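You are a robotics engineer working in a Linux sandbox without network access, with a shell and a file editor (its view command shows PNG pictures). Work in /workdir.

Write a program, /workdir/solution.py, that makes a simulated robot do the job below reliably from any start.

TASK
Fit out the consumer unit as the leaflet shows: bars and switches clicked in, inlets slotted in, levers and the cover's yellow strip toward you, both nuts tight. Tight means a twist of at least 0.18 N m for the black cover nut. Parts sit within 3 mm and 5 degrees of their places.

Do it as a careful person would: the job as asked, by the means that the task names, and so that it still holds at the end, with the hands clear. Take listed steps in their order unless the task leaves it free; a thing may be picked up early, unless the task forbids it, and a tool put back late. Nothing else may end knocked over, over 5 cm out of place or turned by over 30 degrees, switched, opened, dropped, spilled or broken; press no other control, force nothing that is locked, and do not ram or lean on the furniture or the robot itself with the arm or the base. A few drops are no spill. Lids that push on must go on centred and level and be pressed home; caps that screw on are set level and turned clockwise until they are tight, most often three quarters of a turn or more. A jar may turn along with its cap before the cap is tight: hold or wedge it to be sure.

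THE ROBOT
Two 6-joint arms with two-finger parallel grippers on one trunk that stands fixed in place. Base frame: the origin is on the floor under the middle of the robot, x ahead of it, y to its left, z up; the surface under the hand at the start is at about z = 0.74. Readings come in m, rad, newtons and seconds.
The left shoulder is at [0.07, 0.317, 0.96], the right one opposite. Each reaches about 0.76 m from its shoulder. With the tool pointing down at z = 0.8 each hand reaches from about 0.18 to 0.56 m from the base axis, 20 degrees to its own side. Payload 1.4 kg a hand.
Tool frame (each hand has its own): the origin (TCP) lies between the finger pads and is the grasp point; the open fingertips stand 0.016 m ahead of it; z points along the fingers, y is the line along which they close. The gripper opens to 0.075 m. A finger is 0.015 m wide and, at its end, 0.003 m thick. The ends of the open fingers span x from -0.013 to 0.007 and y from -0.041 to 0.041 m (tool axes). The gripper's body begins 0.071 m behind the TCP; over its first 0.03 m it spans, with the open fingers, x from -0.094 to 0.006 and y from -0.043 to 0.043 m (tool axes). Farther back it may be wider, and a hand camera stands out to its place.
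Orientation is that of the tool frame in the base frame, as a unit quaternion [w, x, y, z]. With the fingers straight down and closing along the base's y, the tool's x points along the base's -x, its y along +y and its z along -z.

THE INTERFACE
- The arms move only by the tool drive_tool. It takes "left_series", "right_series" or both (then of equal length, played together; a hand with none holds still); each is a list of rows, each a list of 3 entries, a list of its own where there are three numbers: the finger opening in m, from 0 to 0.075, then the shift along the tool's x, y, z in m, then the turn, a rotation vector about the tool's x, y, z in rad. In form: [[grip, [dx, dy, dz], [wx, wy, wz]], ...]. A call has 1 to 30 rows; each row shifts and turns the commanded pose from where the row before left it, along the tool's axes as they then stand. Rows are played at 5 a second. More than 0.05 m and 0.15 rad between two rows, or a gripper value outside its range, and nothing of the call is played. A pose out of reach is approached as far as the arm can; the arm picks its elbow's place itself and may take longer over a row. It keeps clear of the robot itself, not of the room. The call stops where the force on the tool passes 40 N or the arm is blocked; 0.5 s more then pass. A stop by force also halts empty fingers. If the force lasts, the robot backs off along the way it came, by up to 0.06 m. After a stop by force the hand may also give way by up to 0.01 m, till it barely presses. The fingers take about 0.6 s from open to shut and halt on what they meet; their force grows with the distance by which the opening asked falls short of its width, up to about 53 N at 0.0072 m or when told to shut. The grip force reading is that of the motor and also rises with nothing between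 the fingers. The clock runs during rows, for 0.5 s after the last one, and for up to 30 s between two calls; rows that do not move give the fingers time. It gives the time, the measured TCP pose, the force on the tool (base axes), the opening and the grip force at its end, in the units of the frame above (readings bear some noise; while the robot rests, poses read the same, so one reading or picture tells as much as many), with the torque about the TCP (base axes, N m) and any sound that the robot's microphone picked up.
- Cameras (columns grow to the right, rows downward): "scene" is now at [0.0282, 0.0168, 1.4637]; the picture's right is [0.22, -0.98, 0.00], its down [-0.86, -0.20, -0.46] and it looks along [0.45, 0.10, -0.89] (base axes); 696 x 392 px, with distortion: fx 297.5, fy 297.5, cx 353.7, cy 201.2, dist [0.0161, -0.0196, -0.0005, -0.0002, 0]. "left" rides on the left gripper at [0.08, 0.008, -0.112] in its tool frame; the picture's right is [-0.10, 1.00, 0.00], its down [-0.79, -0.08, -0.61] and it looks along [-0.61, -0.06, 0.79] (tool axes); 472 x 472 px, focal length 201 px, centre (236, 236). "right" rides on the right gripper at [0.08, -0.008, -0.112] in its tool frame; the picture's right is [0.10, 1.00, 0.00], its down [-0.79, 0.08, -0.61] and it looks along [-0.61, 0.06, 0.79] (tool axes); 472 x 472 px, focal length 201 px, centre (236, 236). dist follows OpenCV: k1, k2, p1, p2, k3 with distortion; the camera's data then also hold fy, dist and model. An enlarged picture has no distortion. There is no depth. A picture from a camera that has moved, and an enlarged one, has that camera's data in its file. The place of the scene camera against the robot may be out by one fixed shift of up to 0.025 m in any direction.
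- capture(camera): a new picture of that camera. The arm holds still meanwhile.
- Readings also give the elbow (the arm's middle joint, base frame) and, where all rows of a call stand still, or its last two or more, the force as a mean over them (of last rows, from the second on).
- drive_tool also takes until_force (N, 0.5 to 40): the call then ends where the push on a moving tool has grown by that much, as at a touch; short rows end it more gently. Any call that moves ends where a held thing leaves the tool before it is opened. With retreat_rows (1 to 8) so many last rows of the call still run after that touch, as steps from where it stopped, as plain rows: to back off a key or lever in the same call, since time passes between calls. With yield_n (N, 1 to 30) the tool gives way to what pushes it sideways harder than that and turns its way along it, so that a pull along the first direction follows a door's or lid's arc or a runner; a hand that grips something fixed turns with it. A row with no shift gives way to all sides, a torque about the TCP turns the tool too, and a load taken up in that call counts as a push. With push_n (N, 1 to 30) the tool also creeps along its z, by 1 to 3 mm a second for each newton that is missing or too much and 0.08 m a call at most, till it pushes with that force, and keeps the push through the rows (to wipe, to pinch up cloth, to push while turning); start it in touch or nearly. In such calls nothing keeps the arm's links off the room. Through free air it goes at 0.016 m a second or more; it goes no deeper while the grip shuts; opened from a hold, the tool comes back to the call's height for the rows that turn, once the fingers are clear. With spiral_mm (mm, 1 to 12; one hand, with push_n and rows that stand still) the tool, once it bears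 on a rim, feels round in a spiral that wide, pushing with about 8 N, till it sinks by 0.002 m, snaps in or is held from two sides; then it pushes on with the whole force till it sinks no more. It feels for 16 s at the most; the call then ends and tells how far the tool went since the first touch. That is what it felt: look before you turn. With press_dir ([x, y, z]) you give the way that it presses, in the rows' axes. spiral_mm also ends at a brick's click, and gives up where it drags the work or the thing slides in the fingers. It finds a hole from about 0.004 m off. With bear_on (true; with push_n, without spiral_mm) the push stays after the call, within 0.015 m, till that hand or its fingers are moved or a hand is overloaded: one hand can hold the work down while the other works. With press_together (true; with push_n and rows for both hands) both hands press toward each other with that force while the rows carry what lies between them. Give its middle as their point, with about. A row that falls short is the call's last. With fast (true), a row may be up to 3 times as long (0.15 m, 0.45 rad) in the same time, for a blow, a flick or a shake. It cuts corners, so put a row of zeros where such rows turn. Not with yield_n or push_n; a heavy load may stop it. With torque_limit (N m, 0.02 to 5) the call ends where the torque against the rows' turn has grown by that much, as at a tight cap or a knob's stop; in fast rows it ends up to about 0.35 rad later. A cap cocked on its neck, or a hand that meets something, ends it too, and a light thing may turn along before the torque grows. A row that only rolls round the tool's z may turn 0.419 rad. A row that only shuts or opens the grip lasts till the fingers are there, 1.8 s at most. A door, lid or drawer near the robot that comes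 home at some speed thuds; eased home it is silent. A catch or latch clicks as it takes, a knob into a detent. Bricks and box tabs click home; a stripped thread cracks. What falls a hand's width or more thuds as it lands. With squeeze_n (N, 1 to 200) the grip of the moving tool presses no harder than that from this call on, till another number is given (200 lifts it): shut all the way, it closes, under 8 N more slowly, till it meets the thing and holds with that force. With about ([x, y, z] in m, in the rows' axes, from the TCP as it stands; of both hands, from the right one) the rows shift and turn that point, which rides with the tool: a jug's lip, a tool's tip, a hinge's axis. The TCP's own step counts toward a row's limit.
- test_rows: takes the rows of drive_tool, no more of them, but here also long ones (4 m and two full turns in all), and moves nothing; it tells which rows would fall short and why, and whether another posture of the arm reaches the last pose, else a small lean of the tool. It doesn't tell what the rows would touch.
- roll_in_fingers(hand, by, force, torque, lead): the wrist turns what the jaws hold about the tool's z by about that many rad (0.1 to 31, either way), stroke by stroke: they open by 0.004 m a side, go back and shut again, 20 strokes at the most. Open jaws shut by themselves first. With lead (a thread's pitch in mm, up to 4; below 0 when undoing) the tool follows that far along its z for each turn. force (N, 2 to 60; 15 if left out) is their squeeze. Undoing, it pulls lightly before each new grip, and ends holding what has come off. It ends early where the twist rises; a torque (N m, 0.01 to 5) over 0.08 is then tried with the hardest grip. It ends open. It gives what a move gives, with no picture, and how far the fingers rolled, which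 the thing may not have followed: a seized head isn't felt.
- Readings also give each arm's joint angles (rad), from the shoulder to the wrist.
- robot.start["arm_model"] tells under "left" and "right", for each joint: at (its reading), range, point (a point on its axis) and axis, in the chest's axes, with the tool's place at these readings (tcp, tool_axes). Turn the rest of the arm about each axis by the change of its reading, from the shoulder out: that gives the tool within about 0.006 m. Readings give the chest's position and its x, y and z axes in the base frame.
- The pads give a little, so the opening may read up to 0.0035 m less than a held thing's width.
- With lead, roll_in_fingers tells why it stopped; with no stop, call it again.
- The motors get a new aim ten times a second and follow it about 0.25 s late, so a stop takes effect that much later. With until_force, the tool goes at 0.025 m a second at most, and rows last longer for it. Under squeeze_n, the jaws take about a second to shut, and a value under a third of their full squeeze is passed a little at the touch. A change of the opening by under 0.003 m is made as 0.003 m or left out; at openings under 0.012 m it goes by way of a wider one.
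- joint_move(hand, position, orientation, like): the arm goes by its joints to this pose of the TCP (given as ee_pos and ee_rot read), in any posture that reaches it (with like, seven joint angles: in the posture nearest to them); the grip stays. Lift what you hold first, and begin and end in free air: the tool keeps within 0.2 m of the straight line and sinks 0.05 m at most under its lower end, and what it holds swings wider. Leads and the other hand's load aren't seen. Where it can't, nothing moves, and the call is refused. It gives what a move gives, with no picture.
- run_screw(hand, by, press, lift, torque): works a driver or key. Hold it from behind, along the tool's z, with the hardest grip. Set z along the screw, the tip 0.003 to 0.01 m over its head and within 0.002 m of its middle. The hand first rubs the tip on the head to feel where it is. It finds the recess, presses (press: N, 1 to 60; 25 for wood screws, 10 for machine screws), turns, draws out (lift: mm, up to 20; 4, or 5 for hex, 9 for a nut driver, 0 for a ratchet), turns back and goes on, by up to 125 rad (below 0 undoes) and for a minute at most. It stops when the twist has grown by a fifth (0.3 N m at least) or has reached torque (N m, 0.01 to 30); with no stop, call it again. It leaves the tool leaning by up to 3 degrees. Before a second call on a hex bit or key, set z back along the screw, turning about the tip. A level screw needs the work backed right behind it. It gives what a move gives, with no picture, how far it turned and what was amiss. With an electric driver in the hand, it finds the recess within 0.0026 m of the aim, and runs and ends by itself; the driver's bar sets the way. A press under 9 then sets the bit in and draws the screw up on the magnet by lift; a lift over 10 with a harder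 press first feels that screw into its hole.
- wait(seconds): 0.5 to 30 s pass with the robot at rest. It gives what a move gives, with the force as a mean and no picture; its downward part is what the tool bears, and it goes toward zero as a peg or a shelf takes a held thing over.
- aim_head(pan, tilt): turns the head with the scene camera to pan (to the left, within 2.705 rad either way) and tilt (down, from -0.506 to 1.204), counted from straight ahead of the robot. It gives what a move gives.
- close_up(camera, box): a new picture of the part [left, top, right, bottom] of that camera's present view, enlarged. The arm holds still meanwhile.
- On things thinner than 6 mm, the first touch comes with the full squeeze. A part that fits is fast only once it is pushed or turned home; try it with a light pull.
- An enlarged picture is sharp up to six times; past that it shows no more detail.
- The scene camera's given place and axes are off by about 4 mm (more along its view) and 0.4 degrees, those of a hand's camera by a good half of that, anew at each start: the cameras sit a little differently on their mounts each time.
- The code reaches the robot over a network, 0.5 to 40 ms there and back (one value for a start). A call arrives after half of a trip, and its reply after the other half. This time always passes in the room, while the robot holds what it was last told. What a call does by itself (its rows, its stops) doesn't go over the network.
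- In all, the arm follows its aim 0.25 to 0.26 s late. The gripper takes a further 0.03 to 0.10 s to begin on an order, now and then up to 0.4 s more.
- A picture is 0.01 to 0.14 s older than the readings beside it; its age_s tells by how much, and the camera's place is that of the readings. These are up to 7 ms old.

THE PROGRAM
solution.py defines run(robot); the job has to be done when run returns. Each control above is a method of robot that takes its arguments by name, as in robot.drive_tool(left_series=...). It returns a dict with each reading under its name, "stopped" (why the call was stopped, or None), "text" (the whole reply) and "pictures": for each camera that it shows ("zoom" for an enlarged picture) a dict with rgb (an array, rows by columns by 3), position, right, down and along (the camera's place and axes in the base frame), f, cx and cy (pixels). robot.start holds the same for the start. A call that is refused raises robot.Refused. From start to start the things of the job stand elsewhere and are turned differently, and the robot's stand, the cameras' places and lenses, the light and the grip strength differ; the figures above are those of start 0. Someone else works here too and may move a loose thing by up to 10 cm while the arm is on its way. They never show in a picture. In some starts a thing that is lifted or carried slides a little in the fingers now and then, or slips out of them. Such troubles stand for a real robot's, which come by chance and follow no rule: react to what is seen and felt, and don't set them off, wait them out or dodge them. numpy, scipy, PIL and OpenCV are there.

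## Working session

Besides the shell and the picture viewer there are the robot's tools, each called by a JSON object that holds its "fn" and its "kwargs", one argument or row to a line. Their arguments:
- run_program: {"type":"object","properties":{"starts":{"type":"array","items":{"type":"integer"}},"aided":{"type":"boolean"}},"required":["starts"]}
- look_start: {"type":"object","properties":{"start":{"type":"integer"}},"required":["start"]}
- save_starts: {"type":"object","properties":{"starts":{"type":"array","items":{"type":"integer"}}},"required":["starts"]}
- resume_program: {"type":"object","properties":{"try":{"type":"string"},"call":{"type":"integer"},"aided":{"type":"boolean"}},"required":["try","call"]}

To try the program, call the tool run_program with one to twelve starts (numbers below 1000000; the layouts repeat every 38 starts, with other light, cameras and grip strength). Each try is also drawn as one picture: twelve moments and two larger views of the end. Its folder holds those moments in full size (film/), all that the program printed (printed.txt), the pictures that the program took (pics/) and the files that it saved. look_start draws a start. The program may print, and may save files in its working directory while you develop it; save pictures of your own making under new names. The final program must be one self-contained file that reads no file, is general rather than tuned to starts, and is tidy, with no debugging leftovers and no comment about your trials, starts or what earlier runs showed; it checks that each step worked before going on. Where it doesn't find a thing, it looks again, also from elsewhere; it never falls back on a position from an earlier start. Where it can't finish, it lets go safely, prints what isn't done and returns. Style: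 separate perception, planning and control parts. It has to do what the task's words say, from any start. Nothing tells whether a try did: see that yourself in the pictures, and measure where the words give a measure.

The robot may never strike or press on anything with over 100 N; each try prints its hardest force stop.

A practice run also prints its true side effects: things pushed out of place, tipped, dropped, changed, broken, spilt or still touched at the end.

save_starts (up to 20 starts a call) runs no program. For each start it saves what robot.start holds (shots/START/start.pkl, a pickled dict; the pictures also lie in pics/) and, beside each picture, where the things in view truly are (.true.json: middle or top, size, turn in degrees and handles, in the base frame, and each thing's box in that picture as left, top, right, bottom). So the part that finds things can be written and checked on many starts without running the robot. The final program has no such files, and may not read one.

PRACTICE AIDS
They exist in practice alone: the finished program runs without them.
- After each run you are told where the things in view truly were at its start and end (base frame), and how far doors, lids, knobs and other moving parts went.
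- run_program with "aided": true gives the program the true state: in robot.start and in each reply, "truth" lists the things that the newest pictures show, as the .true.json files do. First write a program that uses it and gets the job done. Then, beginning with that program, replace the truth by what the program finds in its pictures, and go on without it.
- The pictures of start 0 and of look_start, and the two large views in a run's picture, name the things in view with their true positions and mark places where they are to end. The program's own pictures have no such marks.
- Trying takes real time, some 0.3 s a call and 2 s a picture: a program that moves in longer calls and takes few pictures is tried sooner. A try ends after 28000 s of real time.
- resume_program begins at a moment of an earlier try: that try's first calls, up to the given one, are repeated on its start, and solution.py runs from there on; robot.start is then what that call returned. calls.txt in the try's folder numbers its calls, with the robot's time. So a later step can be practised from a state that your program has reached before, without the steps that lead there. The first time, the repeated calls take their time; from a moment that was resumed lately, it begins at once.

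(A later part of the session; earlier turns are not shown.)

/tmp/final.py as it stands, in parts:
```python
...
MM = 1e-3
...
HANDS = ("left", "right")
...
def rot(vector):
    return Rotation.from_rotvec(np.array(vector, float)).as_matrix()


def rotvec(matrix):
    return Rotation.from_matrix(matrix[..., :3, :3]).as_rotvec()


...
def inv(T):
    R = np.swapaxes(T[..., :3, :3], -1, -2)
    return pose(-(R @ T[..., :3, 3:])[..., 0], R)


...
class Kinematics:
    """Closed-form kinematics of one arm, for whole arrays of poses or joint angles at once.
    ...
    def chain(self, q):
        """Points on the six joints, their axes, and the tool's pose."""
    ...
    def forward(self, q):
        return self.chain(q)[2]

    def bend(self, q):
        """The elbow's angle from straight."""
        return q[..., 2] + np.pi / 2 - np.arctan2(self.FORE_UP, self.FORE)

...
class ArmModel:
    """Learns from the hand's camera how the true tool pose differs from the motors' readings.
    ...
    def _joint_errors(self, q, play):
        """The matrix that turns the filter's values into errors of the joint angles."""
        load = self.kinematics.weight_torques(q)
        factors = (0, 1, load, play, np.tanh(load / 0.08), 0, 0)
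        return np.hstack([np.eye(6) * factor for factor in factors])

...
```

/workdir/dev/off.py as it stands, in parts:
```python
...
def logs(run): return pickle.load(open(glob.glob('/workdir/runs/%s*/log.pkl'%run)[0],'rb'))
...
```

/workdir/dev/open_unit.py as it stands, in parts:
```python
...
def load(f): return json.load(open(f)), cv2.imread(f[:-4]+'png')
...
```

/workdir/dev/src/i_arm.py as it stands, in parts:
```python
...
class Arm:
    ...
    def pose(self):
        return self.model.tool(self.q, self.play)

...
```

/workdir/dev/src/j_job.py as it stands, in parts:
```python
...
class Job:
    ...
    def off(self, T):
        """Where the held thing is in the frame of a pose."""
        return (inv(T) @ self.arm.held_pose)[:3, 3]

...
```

```bash
cd /workdir/dev && sed -n 1,330p src/j_job.py
```

```text
# ======================================================================================
# Control: the job
# ======================================================================================

Step = collections.namedtuple("Step", "name kind place mouth")  # mouth: the height at which it meets its guides


def leaflet_steps():
    """The parts in the leaflet's order, with their places in the unit's frame."""
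    rows = [(kind, (x, BAR_Y, FLOOR), 6) for kind, x in zip(("earth bar", "neutral bar", "neutral bar"), BAR_X)]
    rows += [("inlet", (x, INLET_Y, FLOOR), 23.3) for x in INLET_X]
    used = 0
    for kind in ["main switch"] + (["leakage switch"] + ["breaker"] * 3) * 2:
        modules = 2 if kind in WIDE_SWITCHES else 1
        rows.append((kind, ((used + modules / 2 - 6) * PITCH, 0, RAIL_SEAT), 5.5))
        used += modules
    rows += [("cover", (0, 0, COVER_SEAT), STUD_FREE)]
    rows += [("nut", (side * POST_X, 0, THREAD_START), STUD_TOP - THREAD_START) for side in SIDES]
    return [Step("%s (part %d)" % (kind, k + 1), kind, pose(np.array(place) * MM), mouth * MM)
            for k, (kind, place, mouth) in enumerate(rows)]


class Job:
    PARKED = (115 * DEG, 0.05, 0.2, 1.3, 0, 0)
    READY = (-0.5, 0.05, 0.3, 1.2, 0, 0)
    NUT_SQUEEZE, NUT_TORQUE = 36, 0.45  # with this squeeze the fingers slip before the thread can strip

    def __init__(self, robot):
        self.robot, self.steps = robot, leaflet_steps()
        self.arms = {hand: Arm(robot, hand) for hand in HANDS}
        self.arm = self.head = self.world = self.planner = self.taken = None
        self.steps_done = self.snaps_before_part = self.unheard_latches = 0

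    def begin(self):
        """Takes the arms out of the view, finds the things and gets to know both hands."""
        for arm in self.arms.values():
            arm.jump(self.posture(arm, self.PARKED))
        kinds = [step.kind for step in self.steps]
        for pan in (0, -0.15, 0.15):
            self.head = Head(self.robot, pan)
            picture = self.head.picture()
            world = World(*survey(picture, kinds), kinds)
            if world.of_kind("unit"):
                break
        else:
            raise Trouble("the consumer unit cannot be seen")
        self.world, self.head.T = world, picture.T
        say("survey", len(self.world.bodies), keep(picture, Outline(picture, self.world.bodies)))
        if self.missing():
            self.find_in(Finder(picture))
        self.planner = Planner(self.world, {hand: arm.model for hand, arm in self.arms.items()})
        for hand in HANDS[::-1]:
            self.get_to_know(hand)
        self.search_with_hands(picture)

    @staticmethod
    def posture(arm, left_angles):
        return np.array(left_angles) * (1 if arm.hand == "left" else (-1, 1, 1, 1, -1, -1))

    def use(self, hand):
        """Makes this hand the working one; the other keeps out of the way."""
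        if self.arm and self.arm.hand != hand:
            self.travel(self.posture(self.arm, self.PARKED))
            self.arm.adrift = True  # a stop of the other arm changes this one's command, too
        self.arm = self.arms.get(hand)

    def get_to_know(self, hand):
        """Finds where a hand truly is, from postures that are far apart."""
        self.use(hand)
        arm = self.arm
        self.travel(self.posture(arm, self.READY))
        arm.find_own_fingers()
        marks = [apply(body.T, body.shape.points[:int(150 * body.shape.radius)])
                 for body in self.world.bodies if body.kind != "leaflet"]
        postures, in_view = self.router(arm).viewpoints(arm.mount, np.vstack(marks))
        postures = list(postures[(in_view > 0).sum(1) > 25][:40])
        for _ in range(min(9, len(postures))):
            doubts = np.array([np.linalg.norm(arm.model.doubt(q)[:3]) for q in postures])
            if doubts.max() < 2.7 * MM:
                return
            self.travel(postures.pop(np.argmax(np.log(doubts) - 0.1 * np.abs(np.array(postures) - arm.q).sum(1))))
            arm.look(self.world, wide=True)
        raise Trouble("the %s hand's camera does not show the things where they should be" % hand)

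    def router(self, arm):
        load = apply(arm.hold, arm.held.shape.points[:150]) if arm.held else np.zeros((0, 3))
        return Router(self.world, arm.model, max(arm.opening, arm.grip), load)

    def travel(self, q):
        arm = self.arm
        if arm.adrift:
            with contextlib.suppress(self.robot.Refused):
                arm.jump(arm.q)
        way = self.router(arm).way(arm.q, q)
        if way is None:
            raise Trouble("there is no free way for the %s arm" % arm.hand)
        arm.follow(way)

    def look(self, target=None):
        return self.arm.look(self.world, target)

    def missing(self):
        return self.world.missing(arm.held for arm in self.arms.values() if arm.held)

    def find_in(self, finder, occluders=()):
        found = finder.find(self.missing(), self.world.bodies + list(occluders), thorough=True)
        say("  found", [(b.kind, b.middle / MM, b.T[2, :3], b.q) for b in found], keep(finder.picture, Outline(finder.picture, self.world.bodies + found)))
        self.world.bodies += found
        sort_wide_switches(self.world.loose())

    def search_with_hands(self, scene, views=8):
        """Looks for missing things with the hands' cameras, in the likeliest places first."""
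        spots, weights = self.world.hiding_places(scene)
        for _ in range(views):
            if not self.missing():
                break
            options = []
            for arm in self.arms.values():
                postures, in_view = self.router(arm).viewpoints(arm.mount, spots, 600)
                cameras = (arm.model.rough_chain(postures)[2] @ arm.mount)[:, None, :3, 3]
                past_trunk = cameras[..., 0] > 0.25
                worth = (in_view * past_trunk * unit(cameras - spots)[..., 2] ** 3) @ weights * (1.5 if arm is self.arm else 1)
                options.append((worth.max(), arm.hand, postures[worth.argmax()]))
            _, hand, posture = max(options, key=lambda option: option[0])
            self.use(hand)
            self.travel(posture)
            picture = self.look().picture
            self.find_in(Finder(picture, picture.T[:2, 3] - 0.35, picture.T[:2, 3] + 0.35), self.arm.fingers())
            weights[picture.holds(picture.project(spots))] *= 0.6
            weights[self.world.spots_in_view(picture, spots)] *= 0.3
        self.world.lost_at = []

    def take_stock(self):
        """Checks all things on the table anew and searches for those that are missing."""
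        self.use(None)
        picture = self.head.picture()
        self.world.review(picture)
        self.find_in(Finder(picture))
        self.search_with_hands(picture)

    def look_around(self, target=None):
        """Looks with the hand's and the scene camera before the hand goes down."""
        fit = self.look(target)
        for picture in [fit.picture] * fit.good + [self.head.picture(2, 1)]:
            self.world.notice_gaps(picture, self.arm.fingers() + [self.arm.held] * bool(self.arm.held))
        if self.world.lost_at and self.missing():
            raise Trouble("a %s is no longer where it was" % self.missing()[0])
        if fit.bad:
            self.planner.shunned.append((self.arm.hand, raised(self.arm.pose, -Planner.LIFT)))
            raise Trouble("the %s hand's camera does not show the things where they should be" % self.arm.hand)
        return fit

    def carry(self, *poses, **options):
        """Brings the held thing through these poses."""
        self.arm.move(*(T @ inv(self.arm.hold) for T in poses), **options)

    def off(self, T):
        """Where the held thing is in the frame of a pose."""
        return (inv(T) @ self.arm.held_pose)[:3, 3]

    def identify(self, body, fit):
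        """Makes sure of a loose thing's place, and of a switch's kind and side; tells whether these were as known."""
        kind, T = body.kind, body.T
        others = near(body, self.world.bodies) + self.arm.fingers()
        if kind in SWITCHES and 0.35 < fit.support(body)[0] < 0.65:
            read_lever(fit.picture, body, others)
        if fit.support(body)[0] < 0.65 and refit_resting(fit.picture, body, others) < 0.55:
            self.world.lose(body)
            self.find_in(Finder(fit.picture, body.middle[:2] - 0.2, body.middle[:2] + 0.2), self.arm.fingers())
            if self.missing():
                raise Trouble("the %s is not where it should be" % kind)
            self.world.lost_at = []
            return False
        if kind in SWITCHES:
            read_lever(fit.picture, body, others)
            sort_wide_switches(self.world.loose())
        return body.kind == kind and gap(body.T, T)[1] < 1

    def close_on(self, body, move):
        """Shuts the fingers on a thing; gives the tool's due pose, or None if it has to be planned anew."""
        body.T = move.source
        self.use(move.hand)
        arm = self.arm
        arm.grip = opening_for(move.width, move.skew)
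        self.travel(arm.joints_for(raised(move.pick, Planner.LIFT)))
        if not self.identify(body, self.look_around(body)):
            return None
        deeper = 4 * MM * unit(move.pick[:3, 2] * (1, 1, 0)) * (move.aim == "drag")
        grasp = inv(move.source) @ move.pick
        arm.move(raised(body.T @ grasp, 0.035), body.T @ grasp)
        for _ in range(2):
            self.look(body)
            say("  at", err(body.T @ grasp, arm.pose))
            if gap(arm.pose, body.T @ grasp)[0] > 1.5 * MM:
                arm.move(body.T @ grasp)
            if gap(arm.pose, body.T @ grasp)[0] < 4 * MM:
                if deeper.any():
                    arm.move(shifted(body.T @ grasp, deeper), touching=True)
                arm.set_grip(0)
                return body.T @ grasp
        self.planner.shunned.append((arm.hand, move.pick))
        raise Trouble("the fingers did not get round the %s" % body.kind)

    def drag(self, body, move):
        """Pulls a thing along the table, and finds it again."""
        arm, shift = self.arm, (move.place - move.pick)[:3, 3]
        say("  drag", arm.opening / MM, shift / MM, arm.kinematics.bend(arm.q))
        if arm.opening > move.width - 6 * MM:
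            arm.move(shifted(arm.pose, shift + 2 * MM * EZ), speed=0.2, touching=True)
            body.T = shifted(body.T, shift)
        else:
            self.planner.shunned.append((arm.hand, move.pick))
        arm.set_grip(max(arm.opening + FINGER_GAP, opening_for(move.width, move.skew)))
        arm.move(raised(arm.pose, Planner.LIFT))
        self.identify(body, self.look(body))

    def lift(self, body, move, due):
        """Lifts a thing that the fingers have shut on."""
        arm = self.arm
        if not -4 * MM < arm.opening - move.width < 2 * MM + 0.017 * abs(move.skew):
            self.planner.shunned.append((arm.hand, move.pick))
            say("  opening", arm.opening / MM)
            arm.set_grip(max(arm.opening + 2 * FINGER_GAP, opening_for(move.width, move.skew)))
            raise Trouble("the fingers did not close on the %s" % body.kind)
        self.world.bodies = [other for other in self.world.bodies if other is not body]
        self.taken = move
        miss = inv(arm.pose) @ due
        grasp = grasps_of(body.kind).T[move.grasp[1:]]
        body.T = arm.pose @ pose(miss[:3, 3] * (1, 0, 1), rot(rotvec(miss) * EY)) @ inv(grasp)
        arm.take(body)
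        clear = shifted(arm.pose, self.world.way_out(body))
        arm.move(clear, raised(clear, Planner.LIFT))
        if move.skew:  # the fingers may or may not have turned it
            arm.choose_hold(between(arm.hold, inv(move.pick) @ move.source, (0, 1, 0.5)))
        self.look()
        say("  hold", err(np.eye(4), arm.hold @ grasp), arm.opening / MM, 'w', arm.lag.values[-1])

    def let_go(self, room=FINGER_GAP):
        arm, body = self.arm, self.arm.held
        body.T = arm.held_pose
        arm.set_grip(arm.opening + 2 * room)
        arm.take(None)
        self.world.bodies.append(body)
        arm.move(raised(arm.pose, Planner.LIFT))

    def set_down(self, move):
        arm, body = self.arm, self.arm.held
        self.travel(arm.joints_for(raised(move.place, Planner.LIFT)))
        if body.kind == "cover":  # it hides the table from the cameras
            self.look()
        else:
            self.look_around()
        T = move.place @ arm.hold
        T = raised(T, TABLE_Z - MM - apply(T, body.shape.corners)[..., 2].min())
        self.carry(T, touching=True)
        say("  down", err(T, arm.held_pose), 'w', arm.lag.values[-1])
        self.let_go()
        settled = turned(move.target, rotvec(body.T @ inv(move.target)) * EZ)
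        body.T = shifted(settled, (body.middle - apply(settled, body.shape.middle)) * (1, 1, 0))
        fit = self.look(body)
        say("  rests", fit.support(body))
        self.identify(body, fit)

    def hover(self, T, tolerance):
        """Brings the held thing to a pose in free air, as exactly as the joints allow."""
        for _ in range(3):
            self.carry(raised(T, 0.7 * (self.arm.held_pose - T)[2, 3]), T)
            say("  hover", err(T, self.arm.held_pose))
            if np.abs(self.off(T)[:2]).max() < tolerance:
                break
        if np.linalg.norm(self.off(T)) > 15 * MM:
            raise Trouble("something is in the way of the %s" % self.arm.held.kind)

    def mount(self, step, move):
        arm, body, seat = self.arm, self.arm.held, move.target
        aside = self.world.unit.T[:3, 0] * 3.5 * MM * (body.kind in SWITCHES)
        self.travel(arm.joints_for(shifted(seat @ inv(arm.hold), 2 * aside + Planner.LIFT * EZ)))
        self.look()
        self.carry(shifted(seat, aside + max(0.035, step.mouth + 0.015) * EZ))
        self.look()
        self.snaps_before_part = self.snaps()
        checkpoint(self, "hover", step, move)
        drop = (seat - self.world.unit.T @ step.place)[2, 3] * (step.kind not in SWITCHES)
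        if not self.insert(step._replace(mouth=max(step.mouth - drop, 0)), seat):
            self.planner.shunned.append((arm.hand, move.place))
            raise Trouble("the %s does not go into its place" % body.kind)
        self.let_go(FINGER_GAP + 0.06 * abs(seat[2, 1]))
        body.T, body.fixed = self.world.unit.T @ step.place, True
        if not self.sits(body, body.T):
            self.count_as_loose(body)
            raise Trouble("the %s has not stayed in its place" % body.kind)

    def count_as_loose(self, body):
        """Finds out how a part lies that is not in its seat."""
        body.fixed = False
        picture = self.look().picture
        support = refit_tumbled(picture, body, near(body, self.world.bodies) + self.arm.fingers())
        say("  tumbled", support, err(self.world.unit.T, body.T), keep(picture, Outline(picture, [body], self.world.others(body))))
        if support < 0.55:
            self.world.lose(body)

    def snaps(self):
        return sum(arm.snaps for arm in self.arms.values())

    def close_latches(self, part):
        """Presses on the last parts until as many latches have been heard to take as there are parts."""
        parts = [body for body in self.world.bodies if body.fixed and body.kind in LATCHING]

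        def lacking():
            return len(parts) - self.snaps() + sum(arm.pops for arm in self.arms.values())

        for body in parts[:-5:-1]:
            if lacking() > self.unheard_latches:
                self.press_home(body)
            if self.snaps() == self.snaps_before_part:
                self.count_as_loose(part)
                raise Trouble("the %s does not click in" % part.kind)
        self.unheard_latches = lacking()
        say("  latches lacking", lacking())

    def press_home(self, body):
        """Presses on the middle of a part with the shut fingers, clear of its lever and button."""
        spot = (0, 0, 26) if body.kind in BARS else (0, 1, 66.4)
        plan = self.planner.poke(apply(body.T, np.array(spot) * MM))
        if plan:
            hand, tool = plan
            self.use(hand)
            self.arm.grip, snaps = 0, self.snaps()
```

```bash
cd /workdir/dev && sed -n 330,600p src/j_job.py; cat src/g_world.py
```

```text
            self.arm.grip, snaps = 0, self.snaps()
            self.travel(self.arm.joints_for(raised(tool, 0.04)))
            self.look()
            say("  poke", hand, 'tilt %.0f' % (np.arccos(-tool[2, 2]) / DEG))
            self.arm.move(raised(tool, 0.015), tool, touching=True)
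            self.press_until_snap(snaps, 2 * PAD)
            self.arm.move(raised(tool, 0.04))

    def proud(self, seat):
        """How far the higher end of the held thing is above its seat."""
        half = self.arm.held.shape.high[0]
        return apply(inv(seat) @ self.arm.held_pose, np.outer(SIDES, half * EX))[:, 2].max()

    def sits(self, body, seat):
        """Whether the hand's camera shows a thing in its seat, and not rather some way above it."""
        picture, twin = self.look().picture, Body(body.kind, seat)
        others, seated, high = near(body, self.world.bodies) + self.arm.fingers(), 0, 0
        for twin.T in (raised(seat, height * MM) for height in (0, 5, 10, 20)):
            freedom = Freedom([twin], twin.middle, (0.4 * MM, 0.4 * MM, 2 * MM))
            support = Fit([picture], [twin], [freedom], others, (8, 5, 3)).support()[0]
            if twin.T[2, 3] - seat[2, 3] < 3 * MM:
                seated = max(seated, support)
            else:
                high = max(high, support)
        say("  sits", seated, high)
        return seated > max(0.25 if body.kind == "inlet" else 0.52, high - 0.15)

    def insert(self, step, seat):
        """Tries to bring the held thing home from above; later tries aim against the misses and ever farther aside."""
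        misses = np.zeros(3)
        for count in range(14 if step.kind in ("nut", "cover") else 6):
            aim = rot(2.4 * count * EZ) @ EX * 0.45 * MM * np.sqrt(count) - misses / (count + 1)
            snaps = self.snaps()
            self.lower_into_mouth(step, raised(seat @ pose(aim), step.mouth))
            say("  seen", err(seat, self.arm.held_pose), "bend", self.arm.kinematics.bend(self.arm.q))
            misses += 0.7 * np.clip(self.off(seat) - aim, -5 * MM, 5 * MM) * (1, 1, 0)
            if self.click_in(seat, snaps) if step.kind in LATCHING else self.slide_in(step, seat):
                return True
            self.carry(raised(seat, step.mouth + 12 * MM))
            self.look()
        return False

    def lower_into_mouth(self, step, T):
        if step.kind == "inlet":
            self.rock_in(T)
        else:
            self.hover(raised(T, 5 * MM), 1.2 * MM if step.kind in LATCHING else 0.8 * MM)
            self.carry(raised(T, -7 * MM), speed=0.1, touching=True)
        self.look()

    def click_in(self, seat, snaps_before):
        """Presses the held part on until it snaps; a leaning one is only laid on, as it would jump the rail."""
        snapped = self.snaps() > snaps_before
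        if np.abs(self.off(seat)[:2]).max() > (6 if snapped else 2.7) * MM or self.proud(seat) > 8 * MM:
            return False
        if not snapped and seat[2, 1] > 0.02:
            return self.proud(seat) < 3 * MM and self.off(seat)[1] > -1.5 * MM
        if not snapped:
            self.press_until_snap(snaps_before, PAD)
        return self.snaps() > snaps_before

    def slide_in(self, step, seat):
        """Lowers the held part to its seat if its guides have taken it; an inlet may drop the last bit."""
        if np.abs(self.off(seat)[:2]).max() > 4.5 * MM or self.proud(seat) > max(step.mouth - 2 * MM, 2.5 * MM):
            return False
        for depth in (2 * MM, 8 * MM):
            self.carry(raised(seat, -depth), speed=0.15, touching=True)
            say("  seat", err(seat, self.arm.held_pose))
            if self.proud(seat) < 2.5 * MM:
                return True
        return step.kind == "inlet" and self.proud(seat) < step.mouth - 8 * MM

    def rock_in(self, T):
        """Dips one end of an inlet into its guide, leans it against that, and lets the other end follow."""
        def way(side):
            stages = ((-1.7, 11, 12), (-1.7, 0, 12), (3, -1, 12), (3, -4, 0), (0, -9, 0))  # mm out, mm up, degrees
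            return np.array([T @ pose((side * x * MM, 0, z * MM), rot(side * angle * DEG * EY)) for x, z, angle in stages])

        def ease(poses):
            tool = poses[0] @ inv(self.arm.hold)
            return min(self.arm.model.rough_joints(tool)[1], 0.2) - 0.4 * tool[2, 2]

        above, *rest = max(map(way, SIDES), key=ease)
        self.hover(above, 1.2 * MM)
        self.carry(*rest, speed=0.15, touching=True)

    def press_until_snap(self, snaps_before, point):
        """Bears down ever harder at a point of the tool, and eases off again."""
        arm, start = self.arm, self.arm.command
        try:
            for _ in range(8):
                if self.snaps() > snaps_before or np.linalg.norm(arm.force) > 32:
                    break
                arm.push(-5 * EZ, point)
            say("  pressed", 5 * _, arm.force, self.snaps() > snaps_before)
            arm.send(np.linspace(arm.command, start, 5)[1:])
        except Trouble:  # a stop takes the load off by itself
            if arm.slipped:
                raise

    def tighten(self, nut):
        """Turns a nut down to the cover, until it sinks no more but stops the hand or makes the fingers slip."""
        plan = self.planner.stroke(nut)
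        if not plan:
            raise Trouble("no hand can turn the nut")
        hand, stroke = plan
        say("stroke", hand, len(stroke), 'tilt %.0f' % (np.arccos(-stroke[0, 2, 2]) / DEG))
        self.use(hand)
        self.arm.grip = 2 * (nut.shape.high[0] + FINGER_GAP)
        self.travel(self.arm.joints_for(raised(nut.T @ stroke[0], Planner.LIFT)))
        self.look()
        self.arm.move(nut.T @ stroke[0])
        mark, idle = np.inf, 0  # the last height that was a gain, and the turns made in vain since
        while idle < 4:
            height = self.nut_height(nut)
            if height < mark - 0.35 * MM:
                mark, idle = height, 0
            if idle > 1.1 and height < 2.2 * MM:
                self.arm.move(raised(self.arm.pose, Planner.LIFT))
                return
            turns, stopped = self.turn_once(nut, stroke)
            idle += max(turns, 0.3 * stopped, 0.05)
        raise Trouble("the nut does not get tight")

    def nut_height(self, nut):
        """Measures how far a nut on its stud is above the cover."""
        picture, others = self.look().picture, self.world.others(nut) + self.arm.fingers()
        Fit([picture], [nut], [Freedom([nut], nut.middle, (0, 0, 3 * MM))], others, (12, 6, 3))
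        return nut.T[2, 3] - self.world.unit.T[2, 3] - (COVER_SEAT + COVER_TOP) * MM

    def turn_once(self, nut, stroke):
        """Grips, turns, lets go and goes back; gives the turns made, and whether the nut stopped them."""
        arm, ajar = self.arm, self.arm.grip
        arm.set_grip(0, squeeze_n=self.NUT_SQUEEZE)
        try:
            if not 0.02 < arm.opening < 0.028:
                raise Trouble("the fingers did not close on the nut")
            stopped = arm.twist(raised(nut.T, -1.5 * MM) @ stroke, self.NUT_TORQUE)
            done = np.argmin([gap(arm.pose, T)[1] for T in nut.T @ stroke])
            say("  twist", stopped, done, 'h', (nut.T[2, 3] - self.world.unit.T[2, 3]) / MM - COVER_SEAT - COVER_TOP, err(nut.T @ stroke[done], arm.pose), arm.force, arm.reply[arm.hand + "_ft_torque"][2], arm.opening / MM)
        finally:
            arm.set_grip(ajar, squeeze_n=200)
        arm.move(*nut.T @ stroke[done::-1], speed=1.1)
        return done / 24, stopped

    def choose(self, step):
        """The thing to move next, and how: the cheapest part for the step, or what has to give way to it."""
        place, planner = self.world.unit.T @ step.place, self.planner
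        options = [(move, body) for body in self.world.loose(step.kind) if (move := planner.next_move(body, place))]
        if not options:
            raise Trouble("no %s is within reach" % step.kind)
        move, body = min(options, key=lambda option: option[0].cost)
        for other in planner.hemmed_in(body, place) if move.aim == "mount" else ():
            if rescue := planner.next_move(other):
                move, body = rescue, other
        keep = {}
        while move and move.blockers:
            keep[body] = move
            body = move.blockers[0]
            move = planner.next_move(body, None, keep)
        if not move:
            raise Trouble("a %s is in the way" % body.kind)
        return body, move

    def back_off(self):
        """Notes what has slipped out of the fingers, and raises the hand from the work."""
        arm = self.arm
        if arm and arm.held and (arm.slipped or arm.opening < 3 * MM):
            arm.held.T = arm.held_pose
            self.world.lose(arm.held)
            arm.take(None)
            arm.set_grip(arm.opening + 2 * FINGER_GAP)
        if arm and arm.pose[2, 3] < TABLE_Z + 0.11:
            arm.move(raised(arm.pose, Planner.LIFT))

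    def empty_hands(self):
        """Puts what is held on a free spot, or else back where it was taken."""
        for arm in self.arms.values():
            if arm.held:
                self.use(arm.hand)
                last = self.taken
                back = last._replace(place=last.pick, target=last.source)
                self.set_down(self.planner.first_move(Body(arm.held.kind, last.source), grasp=last.grasp) or back)

    def recover(self):
        """Gets back to empty hands and a known table."""
        self.back_off()
        if not self.missing():
            self.empty_hands()
        self.take_stock()
        self.empty_hands()

    def fetch(self, step):
        """Makes the next move that brings a part toward a step's place."""
        body, move = self.choose(step)
        say(step.name, "call", self.robot.n, body.kind, body.middle / MM, move.hand, move.cost, move.aim.replace("mount", "final"), 'tilt %.0f' % (np.arccos(-move.pick[2, 2]) / DEG), move.width / MM, 'skew %.0f lean %.0f' % (abs(move.skew) / DEG, move.target[2, 1] / DEG * (move.aim == "mount")))
        due = self.close_on(body, move)
        if due is not None and move.aim == "drag":
            self.drag(body, move)
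        elif due is not None:
            self.lift(body, move, due)
            if move.aim == "mount":
                self.mount(step, move)
            else:
                self.set_down(move)

    def advance(self, step):
        """Does the next thing that a step needs; tells whether the step is done."""
        checkpoint(self, "move", step)
        part = self.world.part_for(step)
        if not part:
            self.fetch(step)
        elif step.kind in LATCHING:
            self.close_latches(part)
        elif step.kind == "nut":
            self.tighten(part)
        return bool(part)

    def do(self, step):
        """Advances a step until it is done, and recovers from what goes wrong on the way."""
        reason, troubled = "it takes too many moves", False
        for _ in range(18):
            try:
                if troubled:
                    self.recover()
                    troubled = False
                if self.advance(step):
                    self.steps_done += 1
                    return
            except Trouble as trouble:
                say("TROUBLE", trouble); count_trouble(step)
                reason, troubled = str(trouble), True
                print("Setback at the %s: %s." % (step.name, reason))
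        raise Trouble(reason)

    def finish(self):
        """Leaves the hands empty and clear of the work, and tells what is not done."""
        for action in (self.back_off, self.empty_hands, lambda: self.use(None)) * 2:
            with contextlib.suppress(Trouble, self.robot.Refused):
                action()
        undone = [step.name for step in self.steps[self.steps_done:]]
        undone += ["%d latch(es) not heard to click" % self.unheard_latches] * (self.unheard_latches > 0)
        undone += ["putting down the " + arm.held.kind for arm in self.arms.values() if arm.held]
        print("Not done: %s." % ", ".join(undone) if undone else "The consumer unit is fitted out.")


def run(robot):
    job = Job(robot)
    try:
        job.begin()
        for step in job.steps:
            job.do(step)
    except (Trouble, robot.Refused) as trouble:
        print("Stopping: %s." % trouble)
    finally:
        job.finish()


class World:
    """What is known of the table and of the things on it."""

    def __init__(self, outline, bodies, trunk, kinds):
        self.bodies, self.trunk, self.kinds = bodies, trunk, kinds
        self.lost_at = []  # where the missing things were last known to be
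        self.gaps = []  # where things have ever seemed to be gone
        hull = ConvexHull(outline)
        self.table_edges = hull.equations

    def of_kind(self, kind):
        return [body for body in self.bodies if body.kind == kind]

    @property
    def unit(self):
        return self.of_kind("unit")[0]

    def loose(self, kind=None):
        return [body for body in self.bodies if not body.fixed and kind in (None, body.kind)]

    def others(self, body):
        return [other for other in self.bodies + [self.trunk] if other is not body]

    def part_for(self, step):
        """The part that sits in a step's place, or None."""
        seated = (body for body in self.of_kind(step.kind) if body.fixed)
        return next((body for body in seated if gap(body.T, self.unit.T @ step.place)[0] < 9 * MM), None)

    def missing(self, held=()):
        known = collections.Counter(body.kind for body in self.bodies + list(held))
        return list((collections.Counter(self.kinds) - known).elements())

    def lose(self, body):
        self.bodies = [other for other in self.bodies if other is not body]
        self.lost_at.append(body.middle)

    def notice_gaps(self, picture, occluders):
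        """Counts the loose things as lost in whose place the picture shows bare table; but only once for each place."""
        for body in self.loose():
            corners = apply(body.T, body.shape.corners)
            clear = picture.holds(picture.project(corners)).mean() > 0.5 and unit(picture.T[:3, 3] - body.middle)[2] > 0.45
            if clear and all(np.linalg.norm(place - body.middle) > 5 * MM for place in self.gaps):
                pixels, _ = picture.grid(corners, 200)
                scenery = Scenery(picture, [body] + near(body, self.bodies, 0.1) + occluders)
                solid, _, shade = scenery.cast(pixels)
                top = (scenery.body[solid] == 0) & (shade[:, 0] > 0.95 * scenery.colour[solid, 0]) & ~scenery.metal[solid]
                wood = (picture.classes_at(pixels[top]) == WOODEN).sum() / (top.sum() + 8)
                if wood > 0.25: say("  wood", body.kind, wood, picture.f)
                if wood > 0.62:
                    self.gaps.append(body.middle)
                    self.lose(body)

    def review(self, picture):
        """Counts the loose things as lost whose edges the picture does not show."""
        for body in self.loose():
            twin = Body(body.kind, body.T)
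            support, count = Fit([picture], [twin], [sliding(twin, 2 * MM, 2 * DEG)], self.others(body), (4, 3)).support()
            if support < 0.5 and count > 25:
                say("  review", body.kind, support, count)
                self.lose(body)

    def spots_in_view(self, picture, spots):
        pixels = picture.project(spots)
        return picture.holds(pixels, 0.08 * picture.size) & (Scenery(picture, self.others(None)).cast(pixels)[0] < 0)

    def hiding_places(self, scene):
        """Spots all over the table, weighted by how likely a thing lies there that the scene picture missed."""
        x, y = np.mgrid[0.14:0.8:0.02, -0.7:0.71:0.02].reshape(2, -1)
        spots = np.column_stack([x, y, np.full_like(x, TABLE_Z + 0.01)])
        free = slack(spots[:, None] + np.outer((0, 0.02), EZ), 0.0, self.bodies).min(1) > 0.008
        free &= Scenery(scene, self.of_kind("leaflet") + [self.unit]).cast(scene.project(spots + 0.02 * EZ))[0] < 0
        spots = spots[free & (self.inside_table(spots + np.outer(x < 0.25, 0.05 * EX)) > 0.01)]
        in_view, bare = self.spots_in_view(scene, spots), scene.classes_at(scene.project(spots)) == WOODEN
        weights = np.where(in_view, 0.1, 1) + 15 * (in_view & ~bare & (self.inside_table(spots) > 0.005))
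        for place in self.lost_at:
            weights += 5 * np.exp(-(np.linalg.norm((spots - place)[:, :2], axis=1) / 0.1) ** 2)
        return spots, weights

    def inside_table(self, points):
        """How far points lie inside the table's edge."""
        return -(points[:, :2] @ self.table_edges[:, :2].T + self.table_edges[:, 2]).max(1)

    def way_out(self, body):
        """The shift that brings a thing out from under the trunk."""
        points = apply(inv(self.trunk.T) @ body.T, body.shape.points) + (-6 * MM, 0, 0)
        front, side, _ = self.trunk.shape.high
        return (front - points[np.abs(points[:, 1]) < side + 0.012, 0]).max(initial=0) * np.array([1, 0, 0.1])

    def has_room(self, body, T):
        """Whether a thing could rest at T, on the table and clear of all others."""
        points = apply(T, body.shape.points[:300])
        overhang = 0.03 if body.kind == "cover" else -0.01
        return self.inside_table(points).min() > -overhang and not self.way_out(Body(body.kind, T)).any() and all(
            other.shape.distance(apply(inv(other.T), points), 0.01).min() > 8 * MM for other in self.others(body))
```

```bash
cd /workdir/dev && for f in an17.py an18.py an19.py an20.py; do echo "#### $f"; cat $f; done; cat off.py; cat ed.py; cat build.sh; cat exp9.py
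```

```text
#### an17.py
# residual of the hand model (fitted on near looks only) against reach
exec(open('/workdir/dev/off.py').read())
d0=pickle.load(open('/workdir/shots/0/start.pkl','rb'))
KIN={h:Kinematics(h,d0['arm_model'][h],np.array(d0['chest position'])) for h in HANDS}
def residuals(L,h):
    K=KIN[h]; looks=[l for l in L if l[0]=='look' and l[1]==h]
    m=ArmModel(K); n=36
    near_=[l for l in looks if K.bend(l[2])>1.05]
    W=1/np.r_[[1*MM]*3,[0.003]*3]
    def res(l): T=m.tool(l[2],l[3]); return np.r_[(l[5]-T)[:3,3],rotvec(l[5]@inv(T))]
    for it in range(3):
        H=np.vstack([m._effect(l[2],l[3])[:,:n]*W[:,None] for l in near_]); r=np.concatenate([res(l)*W for l in near_])
        w=1/(1+(r/3)**2) if it else np.ones(len(r))
        P=np.diag(1/np.maximum(m.SPREAD[:n],1e-7)**2)
        m.values[:n]+=np.linalg.solve((H.T*w)@H+P,(H.T*w)@r-P@(m.values-m.USUAL)[:n])
    return [(l[2],l[5],res(l),l[8]) for l in looks],m.values.copy()
out={}
for f in sorted(glob.glob('/workdir/runs/0[34]*/log.pkl')):
    name=f.split('/')[3]
    if int(name[:3])<36: continue
    L=pickle.load(open(f,'rb'))
    for h in HANDS:
        if sum(l[0]=='look' and l[1]==h for l in L)>25: out[name,h]=residuals(L,h)
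pickle.dump(out,open('/workdir/data/resid.pkl','wb')); print(len(out))
#### an18.py
exec(open('/workdir/dev/off.py').read())
sys.path.insert(0,'/workdir/dev'); from util import plot
d0=pickle.load(open('/workdir/shots/0/start.pkl','rb'))
KIN={h:Kinematics(h,d0['arm_model'][h],np.array(d0['chest position'])) for h in HANDS}
R=pickle.load(open('/workdir/data/resid.pkl','rb'))
rows=[]
for lay,h in ((29,'left'),(14,'left'),(34,'left'),(10,'right'),(5,'left'),(13,'left')):
    D=[x for (n,hh),(r,v) in R.items() if hh==h and int(n.split('start')[1])%38==lay for x in r]
    q=np.array([x[0] for x in D]); e=np.array([x[2] for x in D]); K=KIN[h]; pts,_,T=K.chain(q)
    tcp=T[:,:3,3]
    feats={'bend':K.bend(q),'tcp-sh':np.linalg.norm(tcp-K.root,axis=1),'tcp-sh xy':np.linalg.norm((tcp-K.root)[:,:2],axis=1)}
    ims=[plot(e[:,:3]/MM,'%d%s %s'%(lay,h[0],k),X,dots=True) for k,X in feats.items()]+[plot(e[:,3:]/DEG,'rot bend',feats['bend'],dots=True)]
    rows.append(np.hstack(ims))
cv2.imwrite('/tmp/m.png',np.vstack(rows))
#### an19.py
exec(open('/workdir/dev/off.py').read())
d0=pickle.load(open('/workdir/shots/0/start.pkl','rb'))
KIN={h:Kinematics(h,d0['arm_model'][h],np.array(d0['chest position'])) for h in HANDS}
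R=pickle.load(open('/workdir/data/resid.pkl','rb'))
f='/workdir/data/trunks.pkl'
if not os.path.exists(f):
    TR={}
    for n in {n for n,h in R}:
        k=min(int(x.split('/')[-1][:-4]) for x in glob.glob('/workdir/runs/%s/ck/*.pkl'%n) or ['/0.pkl'])
        if k:
            try:
                class U(pickle.Unpickler):
                    def persistent_load(s,i): return None if i=='robot' else globals()[i]
                TR[n]=U(gzip.open('/workdir/runs/%s/ck/%d.pkl'%(n,k))).load()[0].world.trunk.T[:3,3]
            except Exception as e: print(n,e)
    pickle.dump(TR,open(f,'wb'))
TR=pickle.load(open(f,'rb'))
np.set_printoptions(precision=0,formatter={'float':lambda x:'%4.0f'%x})
for (n,h),(r,v) in sorted(R.items(),key=lambda x:(int(x[0][0].split('start')[1])%38,x[0][1])):
    K=KIN[h]; far=[x for x in r if K.bend(x[0])<0.4]
    if far:
        e=np.mean([x[2] for x in far],0); q=np.mean([x[0] for x in far],0)
        eff=v[:3]+np.cross(v[3:6],K.root)-TR.get(n,np.nan)
        print('%2d'%(int(n.split('start')[1])%38),h[0],n[:3],'n%2d sw%5.2f b%.2f'%(len(far),q[0],K.bend(q)),'res',e*1e3,'foot',eff*1e3,v[3:5]*1e3,'off',np.r_[v[5]+v[6],v[7:12]]*1e3)
#### an20.py
# which shape g(bend, swing) explains the far residuals best (one 6-vector per basis, per run+hand)
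exec(open('/workdir/dev/off.py').read())
d0=pickle.load(open('/workdir/shots/0/start.pkl','rb'))
KIN={h:Kinematics(h,d0['arm_model'][h],np.array(d0['chest position'])) for h in HANDS}
R=pickle.load(open('/workdir/data/resid.pkl','rb'))
def fit(r,K,gs,sd):
    r=[x for x in r if K.bend(x[0])<1.05]
    W=1/np.r_[[1*MM]*3,[0.004]*3]; H=[];y=[]
    for q,T,e,_ in r:
        A=np.eye(6); A[:3,3:]=np.cross(np.eye(3),T[:3,3]-K.root).T
        H.append(np.hstack([A*g for g in gs(K.bend(q),q)])*W[:,None]); y.append(e*W)
    H=np.vstack(H); y=np.concatenate(y); P=np.diag(1/np.resize(sd,H.shape[1])**2)
    v=np.linalg.solve(H.T@H+P,H.T@y); left=np.linalg.norm(((y-H@v).reshape(-1,6))[:,:3],axis=1)
    return v,left,r
sd=np.array([12,3,3,3,10,15])*1e-3
big=[k for k,(r,v) in R.items() if sum(np.linalg.norm(x[2][:3])>5*MM and KIN[k[1]].bend(x[0])<.9 for x in r)>=2]
ramp=lambda b,b0:max(0,1-b/b0)
opts={'none':lambda b,q:[0]}
for b0 in (.6,.75,.9,1.0):
    opts['%.2f'%b0]=lambda b,q,b0=b0:[ramp(b,b0)]
    opts['%.2f cos'%b0]=lambda b,q,b0=b0:[ramp(b,b0*max(np.cos(q[0]),.05))]
opts['1.0,.55']=lambda b,q:[ramp(b,1.),ramp(b,.55)]
opts['.9,.5']=lambda b,q:[ramp(b,.9),ramp(b,.5)]
opts['1.05,.6 cos']=lambda b,q:[ramp(b,k*max(np.cos(q[0]),.05)) for k in (1.05,.6)]
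for name,gs in opts.items():
    e=np.concatenate([fit(R[k][0],KIN[k[1]],gs,sd)[1] for k in big]); print('%-12s rms %.2f p95 %.2f max %.1f'%(name,np.sqrt((e**2).mean()),np.percentile(e,95),e.max()))
np.set_printoptions(formatter={'float':lambda x:'%5.1f'%x})
for k in big:
    best=min(((np.mean(fit(R[k][0],KIN[k[1]],lambda b,q:[ramp(b,b0)],sd)[1]**2),b0) for b0 in np.arange(.3,1.2,.05)))
    v,left,r=fit(R[k][0],KIN[k[1]],lambda b,q:[ramp(b,best[1])],sd); print(k,'b0 %.2f'%best[1],v*1e3,'rms %.1f max %.1f'%(np.sqrt(best[0]),left.max()))
np.set_printoptions(formatter={'float':lambda x:'%5.2f'%x})
for x in R['045_start86','right'][0]:
    if KIN['right'].bend(x[0])<.62: print(x[0],(x[2]*1e3).round().astype(int),x[3])
# offline: load all sources + restore checkpoints
import os,sys,glob
os.environ['OMP_NUM_THREADS']=os.environ['OPENBLAS_NUM_THREADS']='1'
os.makedirs('/tmp/off',exist_ok=True); os.chdir('/tmp/off')
exec(compile(''.join(open(f).read() for f in sorted(glob.glob('/workdir/dev/src/*.py'))+['/workdir/dev/devlib.py']),'/workdir/solution.py','exec'))
class _R: start={}; Refused=Exception
def ck(run,n): return restore(_R,run,n)
def logs(run): return pickle.load(open(glob.glob('/workdir/runs/%s*/log.pkl'%run)[0],'rb'))
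_F=sys.stdout
import json
def pics(run):
    """call number -> picture data"""
    d=glob.glob('/workdir/runs/%s*'%run)[0]
    calls=[int(l.split()[0]) for l in open(d+'/calls.txt') if 'close_up' in l]
    files=sorted(glob.glob(d+'/pics/*_zoom.json'),key=lambda f:int(f.split('/')[-1].split('_')[0]))
    return dict(zip(calls[len(calls)-len(files):],files))
def data(f): return dict(json.load(open(f)),rgb=np.ascontiguousarray(cv2.imread(f[:-4]+'png')[:,:,::-1]))
def scene(run,job,after):
    P=pics(run); n=next(n for n in P if n>=after and all(n+k in P for k in range(12)) and n+12 not in P)
    return Picture(stitched([data(P[n+k]) for k in range(12)]),job.head.colours,job.head.T)
import glob
def F(k): return glob.glob('/workdir/dev/src/%s_*.py'%k)[0]
def sub(k,a,b,c=1):
    f=F(k); s=open(f).read(); assert a in s,(f,a); open(f,'w').write(s.replace(a,b,c))
def span(k,a,b,new):
    """replace from a up to (not including) b; b None = end of file"""
    f=F(k); s=open(f).read(); i=s.index(a); j=len(s) if b is None else s.index(b,i+1); open(f,'w').write(s[:i]+new+s[j:])
#!/bin/bash
# usage: build.sh [exp file]   (dev build with logging)
cd /workdir; cat dev/src/*.py dev/devlib.py ${1:+dev/$1} > solution.py; python3 -m py_compile solution.py; rm -rf __pycache__

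_run=run
def run(robot):
  try: _run(Spy(robot))
  except Exception: say(traceback.format_exc())
  import resource; say('mem',resource.getrusage(0).ru_maxrss//1000,'cpu',time.process_time())
  finish()
```

```bash
cd /workdir/dev && cat > an21.py <<'EOF'
# does "the foot's motion fades as the arm straightens" explain the far residuals?
exec(open('/workdir/dev/off.py').read())
from scipy.optimize import least_squares
d0=pickle.load(open('/workdir/shots/0/start.pkl','rb'))
KIN={h:Kinematics(h,d0['arm_model'][h],np.array(d0['chest position'])) for h in HANDS}
R=pickle.load(open('/workdir/data/resid.pkl','rb'))
big=[k for k,(r,v) in R.items() if sum(np.linalg.norm(x[2][:3])>5*MM and KIN[k[1]].bend(x[0])<.9 for x in r)>=2]
f='/workdir/data/biglooks.pkl'
if not os.path.exists(f):
    pickle.dump({k:[l for l in logs(k[0]) if l[0]=='look' and l[1]==k[1]] for k in big},open(f,'wb'))
LK=pickle.load(open(f,'rb'))
def jac(K,q):
    p,a,T=K.chain(q); return np.concatenate([np.cross(a,T[:,None,:3,3]-p),a],2).transpose(0,2,1),T
def model(K,v,q,E,L,var):
    t=q+E@v[:42]; J,T=jac(K,t if 'q' not in var else q); T=K.forward(t)
    tw=np.concatenate([v[:3]+np.cross(v[3:6],T[:,:3,3]),np.broadcast_to(v[3:6],(len(q),3))],1)
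    dq=np.linalg.solve(J,tw[...,None])[...,0]
    n=np.abs(dq).max(1) if 'inf' in var else np.linalg.norm(dq,axis=1)
    k=np.minimum(1,L/n)[:,None]
    seat=pose(v[30:33],rot(v[33:36]))
    if 'lin' in var: return K.forward(t+k*dq)@seat
    return pose(k*v[:3],rot(k*v[3:6]))@T@seat
def fit(k,var,L0=None):
    K=KIN[k[1]]; looks=LK[k]; m=ArmModel(K); v0=R[k][1].copy()
    q=np.array([l[2] for l in looks]); E=np.array([m._joint_errors(l[2],l[3]) for l in looks]); Ts=np.array([l[5] for l in looks])
    S=np.maximum(m.SPREAD,1e-6).copy(); S[5]=0.02
    def parts(x):
        v=np.r_[m.USUAL[:36]+x[:36]*S[:36],np.zeros(6)]; L=L0 or 0.2*np.exp(x[36])
        T=model(K,v,q,E,L,var); return v,L,np.c_[(Ts-T)[:,:3,3]/MM,rotvec(Ts@inv(T))/0.003]
    r=least_squares(lambda x:np.r_[parts(x)[2].ravel(),x],np.r_[((v0-m.USUAL)/S)[:36],0],loss='soft_l1',f_scale=3,max_nfev=25)
    v,L,e=parts(r.x); far=K.bend(q)<1.05
    return v,L,np.linalg.norm(e[far,:3],axis=1),np.linalg.norm(e[~far,:3],axis=1)
if __name__=='__main__':
  np.set_printoptions(formatter={'float':lambda x:'%5.1f'%x})
  for k in big:
    out=[]
    for var in ('inf','inf lin','two'):
        v,L,e,n=fit(k,var); out.append('L %.3f %.1f/%.1f/%.1f'%(L,np.sqrt((n**2).mean()),np.sqrt((e**2).mean()),e.max()))
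    print(k[0],k[1][0],v[:6]*1e3,' | '.join(out),flush=True)
EOF
time python3 an21.py
```

```text
037_start21 l [ 14.6  15.6  -3.8   1.2 -16.1  13.6] L 0.561 0.9/2.6/12.3 | L 0.399 0.9/2.2/12.6 | L 0.689 0.9/2.6/12.3
037_start26 l [ 36.8  21.1  -3.6   0.6 -23.8  -0.5] L 0.248 0.7/2.0/9.0 | L 0.253 0.9/2.2/9.1 | L 0.307 0.7/2.0/9.0
037_start29 l [ 55.6  14.6  -6.0   3.6 -20.7  29.9] L 0.228 0.7/2.1/5.0 | L 0.252 1.0/2.1/5.2 | L 0.278 0.7/2.0/4.9
037_start78 l [ 29.4 -12.3  -3.6   0.2 -27.1  13.0] L 0.200 0.9/2.5/14.7 | L 0.200 0.8/2.5/14.9 | L 0.112 0.8/2.4/14.9
039_start31 r [-13.7  -2.5  -2.5  -0.9  -8.5  15.6] L 1.196 1.0/1.3/5.1 | L 0.349 1.4/1.7/5.3 | L 1.468 1.0/1.3/5.1
039_start34 l [ 35.1  -0.2  -3.8  -3.9 -11.2 -40.1] L 0.305 1.0/1.6/3.7 | L 0.374 1.5/2.3/5.4 | L 0.375 1.0/1.6/3.5
039_start36 r [ 36.2  -3.8  -2.6  -1.7 -17.3  22.6] L 1.187 0.8/0.9/2.1 | L 0.303 1.5/8.2/21.4 | L 1.455 0.8/0.9/2.1
040_start116 l [ 48.8   7.6  -4.0   2.1 -26.6 -24.2] L 0.453 0.8/2.2/13.2 | L 0.401 1.6/6.2/24.8 | L 0.552 0.8/2.2/13.2
040_start84 l [ 19.7   7.8  -2.3  -2.7 -17.1  -3.6] L 0.200 0.8/1.7/7.1 | L 0.200 0.8/1.7/7.2 | L 0.200 0.8/1.7/7.1
040_start88 l [-15.2  16.8   4.7  -1.1 -13.9  -8.0] L 0.347 0.7/2.5/12.4 | L 0.292 1.4/2.7/10.3 | L 0.584 1.0/1.9/7.3
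041_start43 l [ 24.8   1.9  -7.2   2.0 -25.3  -4.2] L 0.200 1.0/3.4/11.2 | L 0.200 0.9/3.4/11.1 | L 0.200 1.0/3.4/11.2
041_start51 l [-15.5  15.3  -0.5   4.8  -9.4  -2.6] L 0.755 0.7/1.5/6.2 | L 0.288 1.2/2.2/7.3 | L 0.927 0.7/1.5/6.2
041_start52 l [ 30.1 -21.6  -3.6  -3.3  -6.0  23.0] L 0.239 0.8/3.9/13.8 | L 0.288 1.1/3.7/11.2 | L 0.292 0.9/4.0/13.8
042_start59 l [ 21.8  15.6  -2.7   2.6 -16.7 -11.0] L 0.179 0.6/0.9/2.0 | L 0.198 0.6/1.0/2.9 | L 0.216 0.6/0.9/2.0
042_start61 l [ 23.0   8.5  -2.2  -0.7 -13.3 -34.4] L 0.574 0.7/1.1/4.0 | L 0.315 1.1/3.1/12.0 | L 0.700 0.7/1.1/4.0
042_start61 r [ 14.7   5.4  -0.3  -1.9 -15.7  -1.5] L 0.200 1.0/1.9/8.4 | L 0.200 1.0/1.9/8.4 | L 0.200 1.0/1.9/8.4
042_start63 r [ 40.3  -7.8  -4.3  -1.4  -6.4  12.9] L 0.370 0.8/1.1/2.6 | L 0.420 1.4/4.3/7.3 | L 0.460 0.8/1.1/2.5
042_start89 l [-13.3  -5.9  -0.7   4.8 -10.1  20.5] L 0.288 0.7/1.4/5.0 | L 0.241 1.1/1.7/4.5 | L 0.353 0.7/1.4/4.3
043_start59 l [ 21.3  16.0  -3.1   2.8 -15.8  -9.7] L 0.153 0.6/0.9/2.4 | L 0.171 0.6/0.9/2.5 | L 0.186 0.6/0.9/2.4
043_start64 l [ 27.0  17.3  -2.3   1.6 -23.4 -53.3] L 0.414 0.7/1.1/3.9 | L 0.354 1.0/2.5/10.8 | L 0.498 0.7/1.1/3.9
043_start67 l [ 70.7  -5.1  -4.9   3.6 -20.3  54.6] L 0.757 0.9/4.7/11.1 | L 0.339 1.5/9.7/22.7 | L 0.923 0.9/4.7/11.2
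043_start69 r [ 17.9  15.3  -1.3   0.3  -8.9   5.6] L 0.767 0.9/1.0/3.7 | L 0.313 1.2/4.1/14.4 | L 1.099 0.9/1.0/3.4
044_start72 l [ 22.8  15.5  -4.5  -4.3 -10.9  -2.6] L 0.226 0.9/4.1/17.0 | L 0.227 1.0/4.0/15.3 | L 0.278 0.9/4.1/17.0
044_start79 r [  6.0  11.6  -5.9   2.1 -16.3  11.8] L 0.200 1.1/1.3/3.6 | L 0.200 1.1/1.2/3.5 | L 0.200 1.1/1.3/3.6
045_start110 l [ 32.6 -14.6  -2.5  -4.6 -10.4 -13.1] L 0.240 0.7/2.0/7.7 | L 0.396 1.0/2.0/10.3 | L 0.294 0.7/2.0/7.6
045_start81 l [ 34.2  -6.4  -5.5   1.8 -24.4   4.5] L 0.200 0.7/2.0/8.9 | L 0.200 0.8/1.9/8.0 | L 0.200 0.7/2.0/8.9
045_start86 r [ 37.9  -8.3  -4.2   2.2 -16.6  -1.4] L 0.233 0.8/2.4/8.5 | L 0.235 0.9/2.5/7.5 | L 0.285 0.8/2.4/8.5
045_start90 l [ 23.4  18.9  -5.4  -2.5  -5.8 -20.3] L 0.328 0.9/3.7/12.6 | L 0.381 1.1/3.8/12.4 | L 0.405 0.9/3.7/12.6
048_start105 l [ 25.6   4.8  -6.0   4.1 -18.5  -3.8] L 0.200 0.8/4.4/7.7 | L 0.200 0.8/4.3/7.6 | L 0.200 0.8/4.4/7.7
real	0m27.615s
user	0m27.510s
sys	0m0.064s
```

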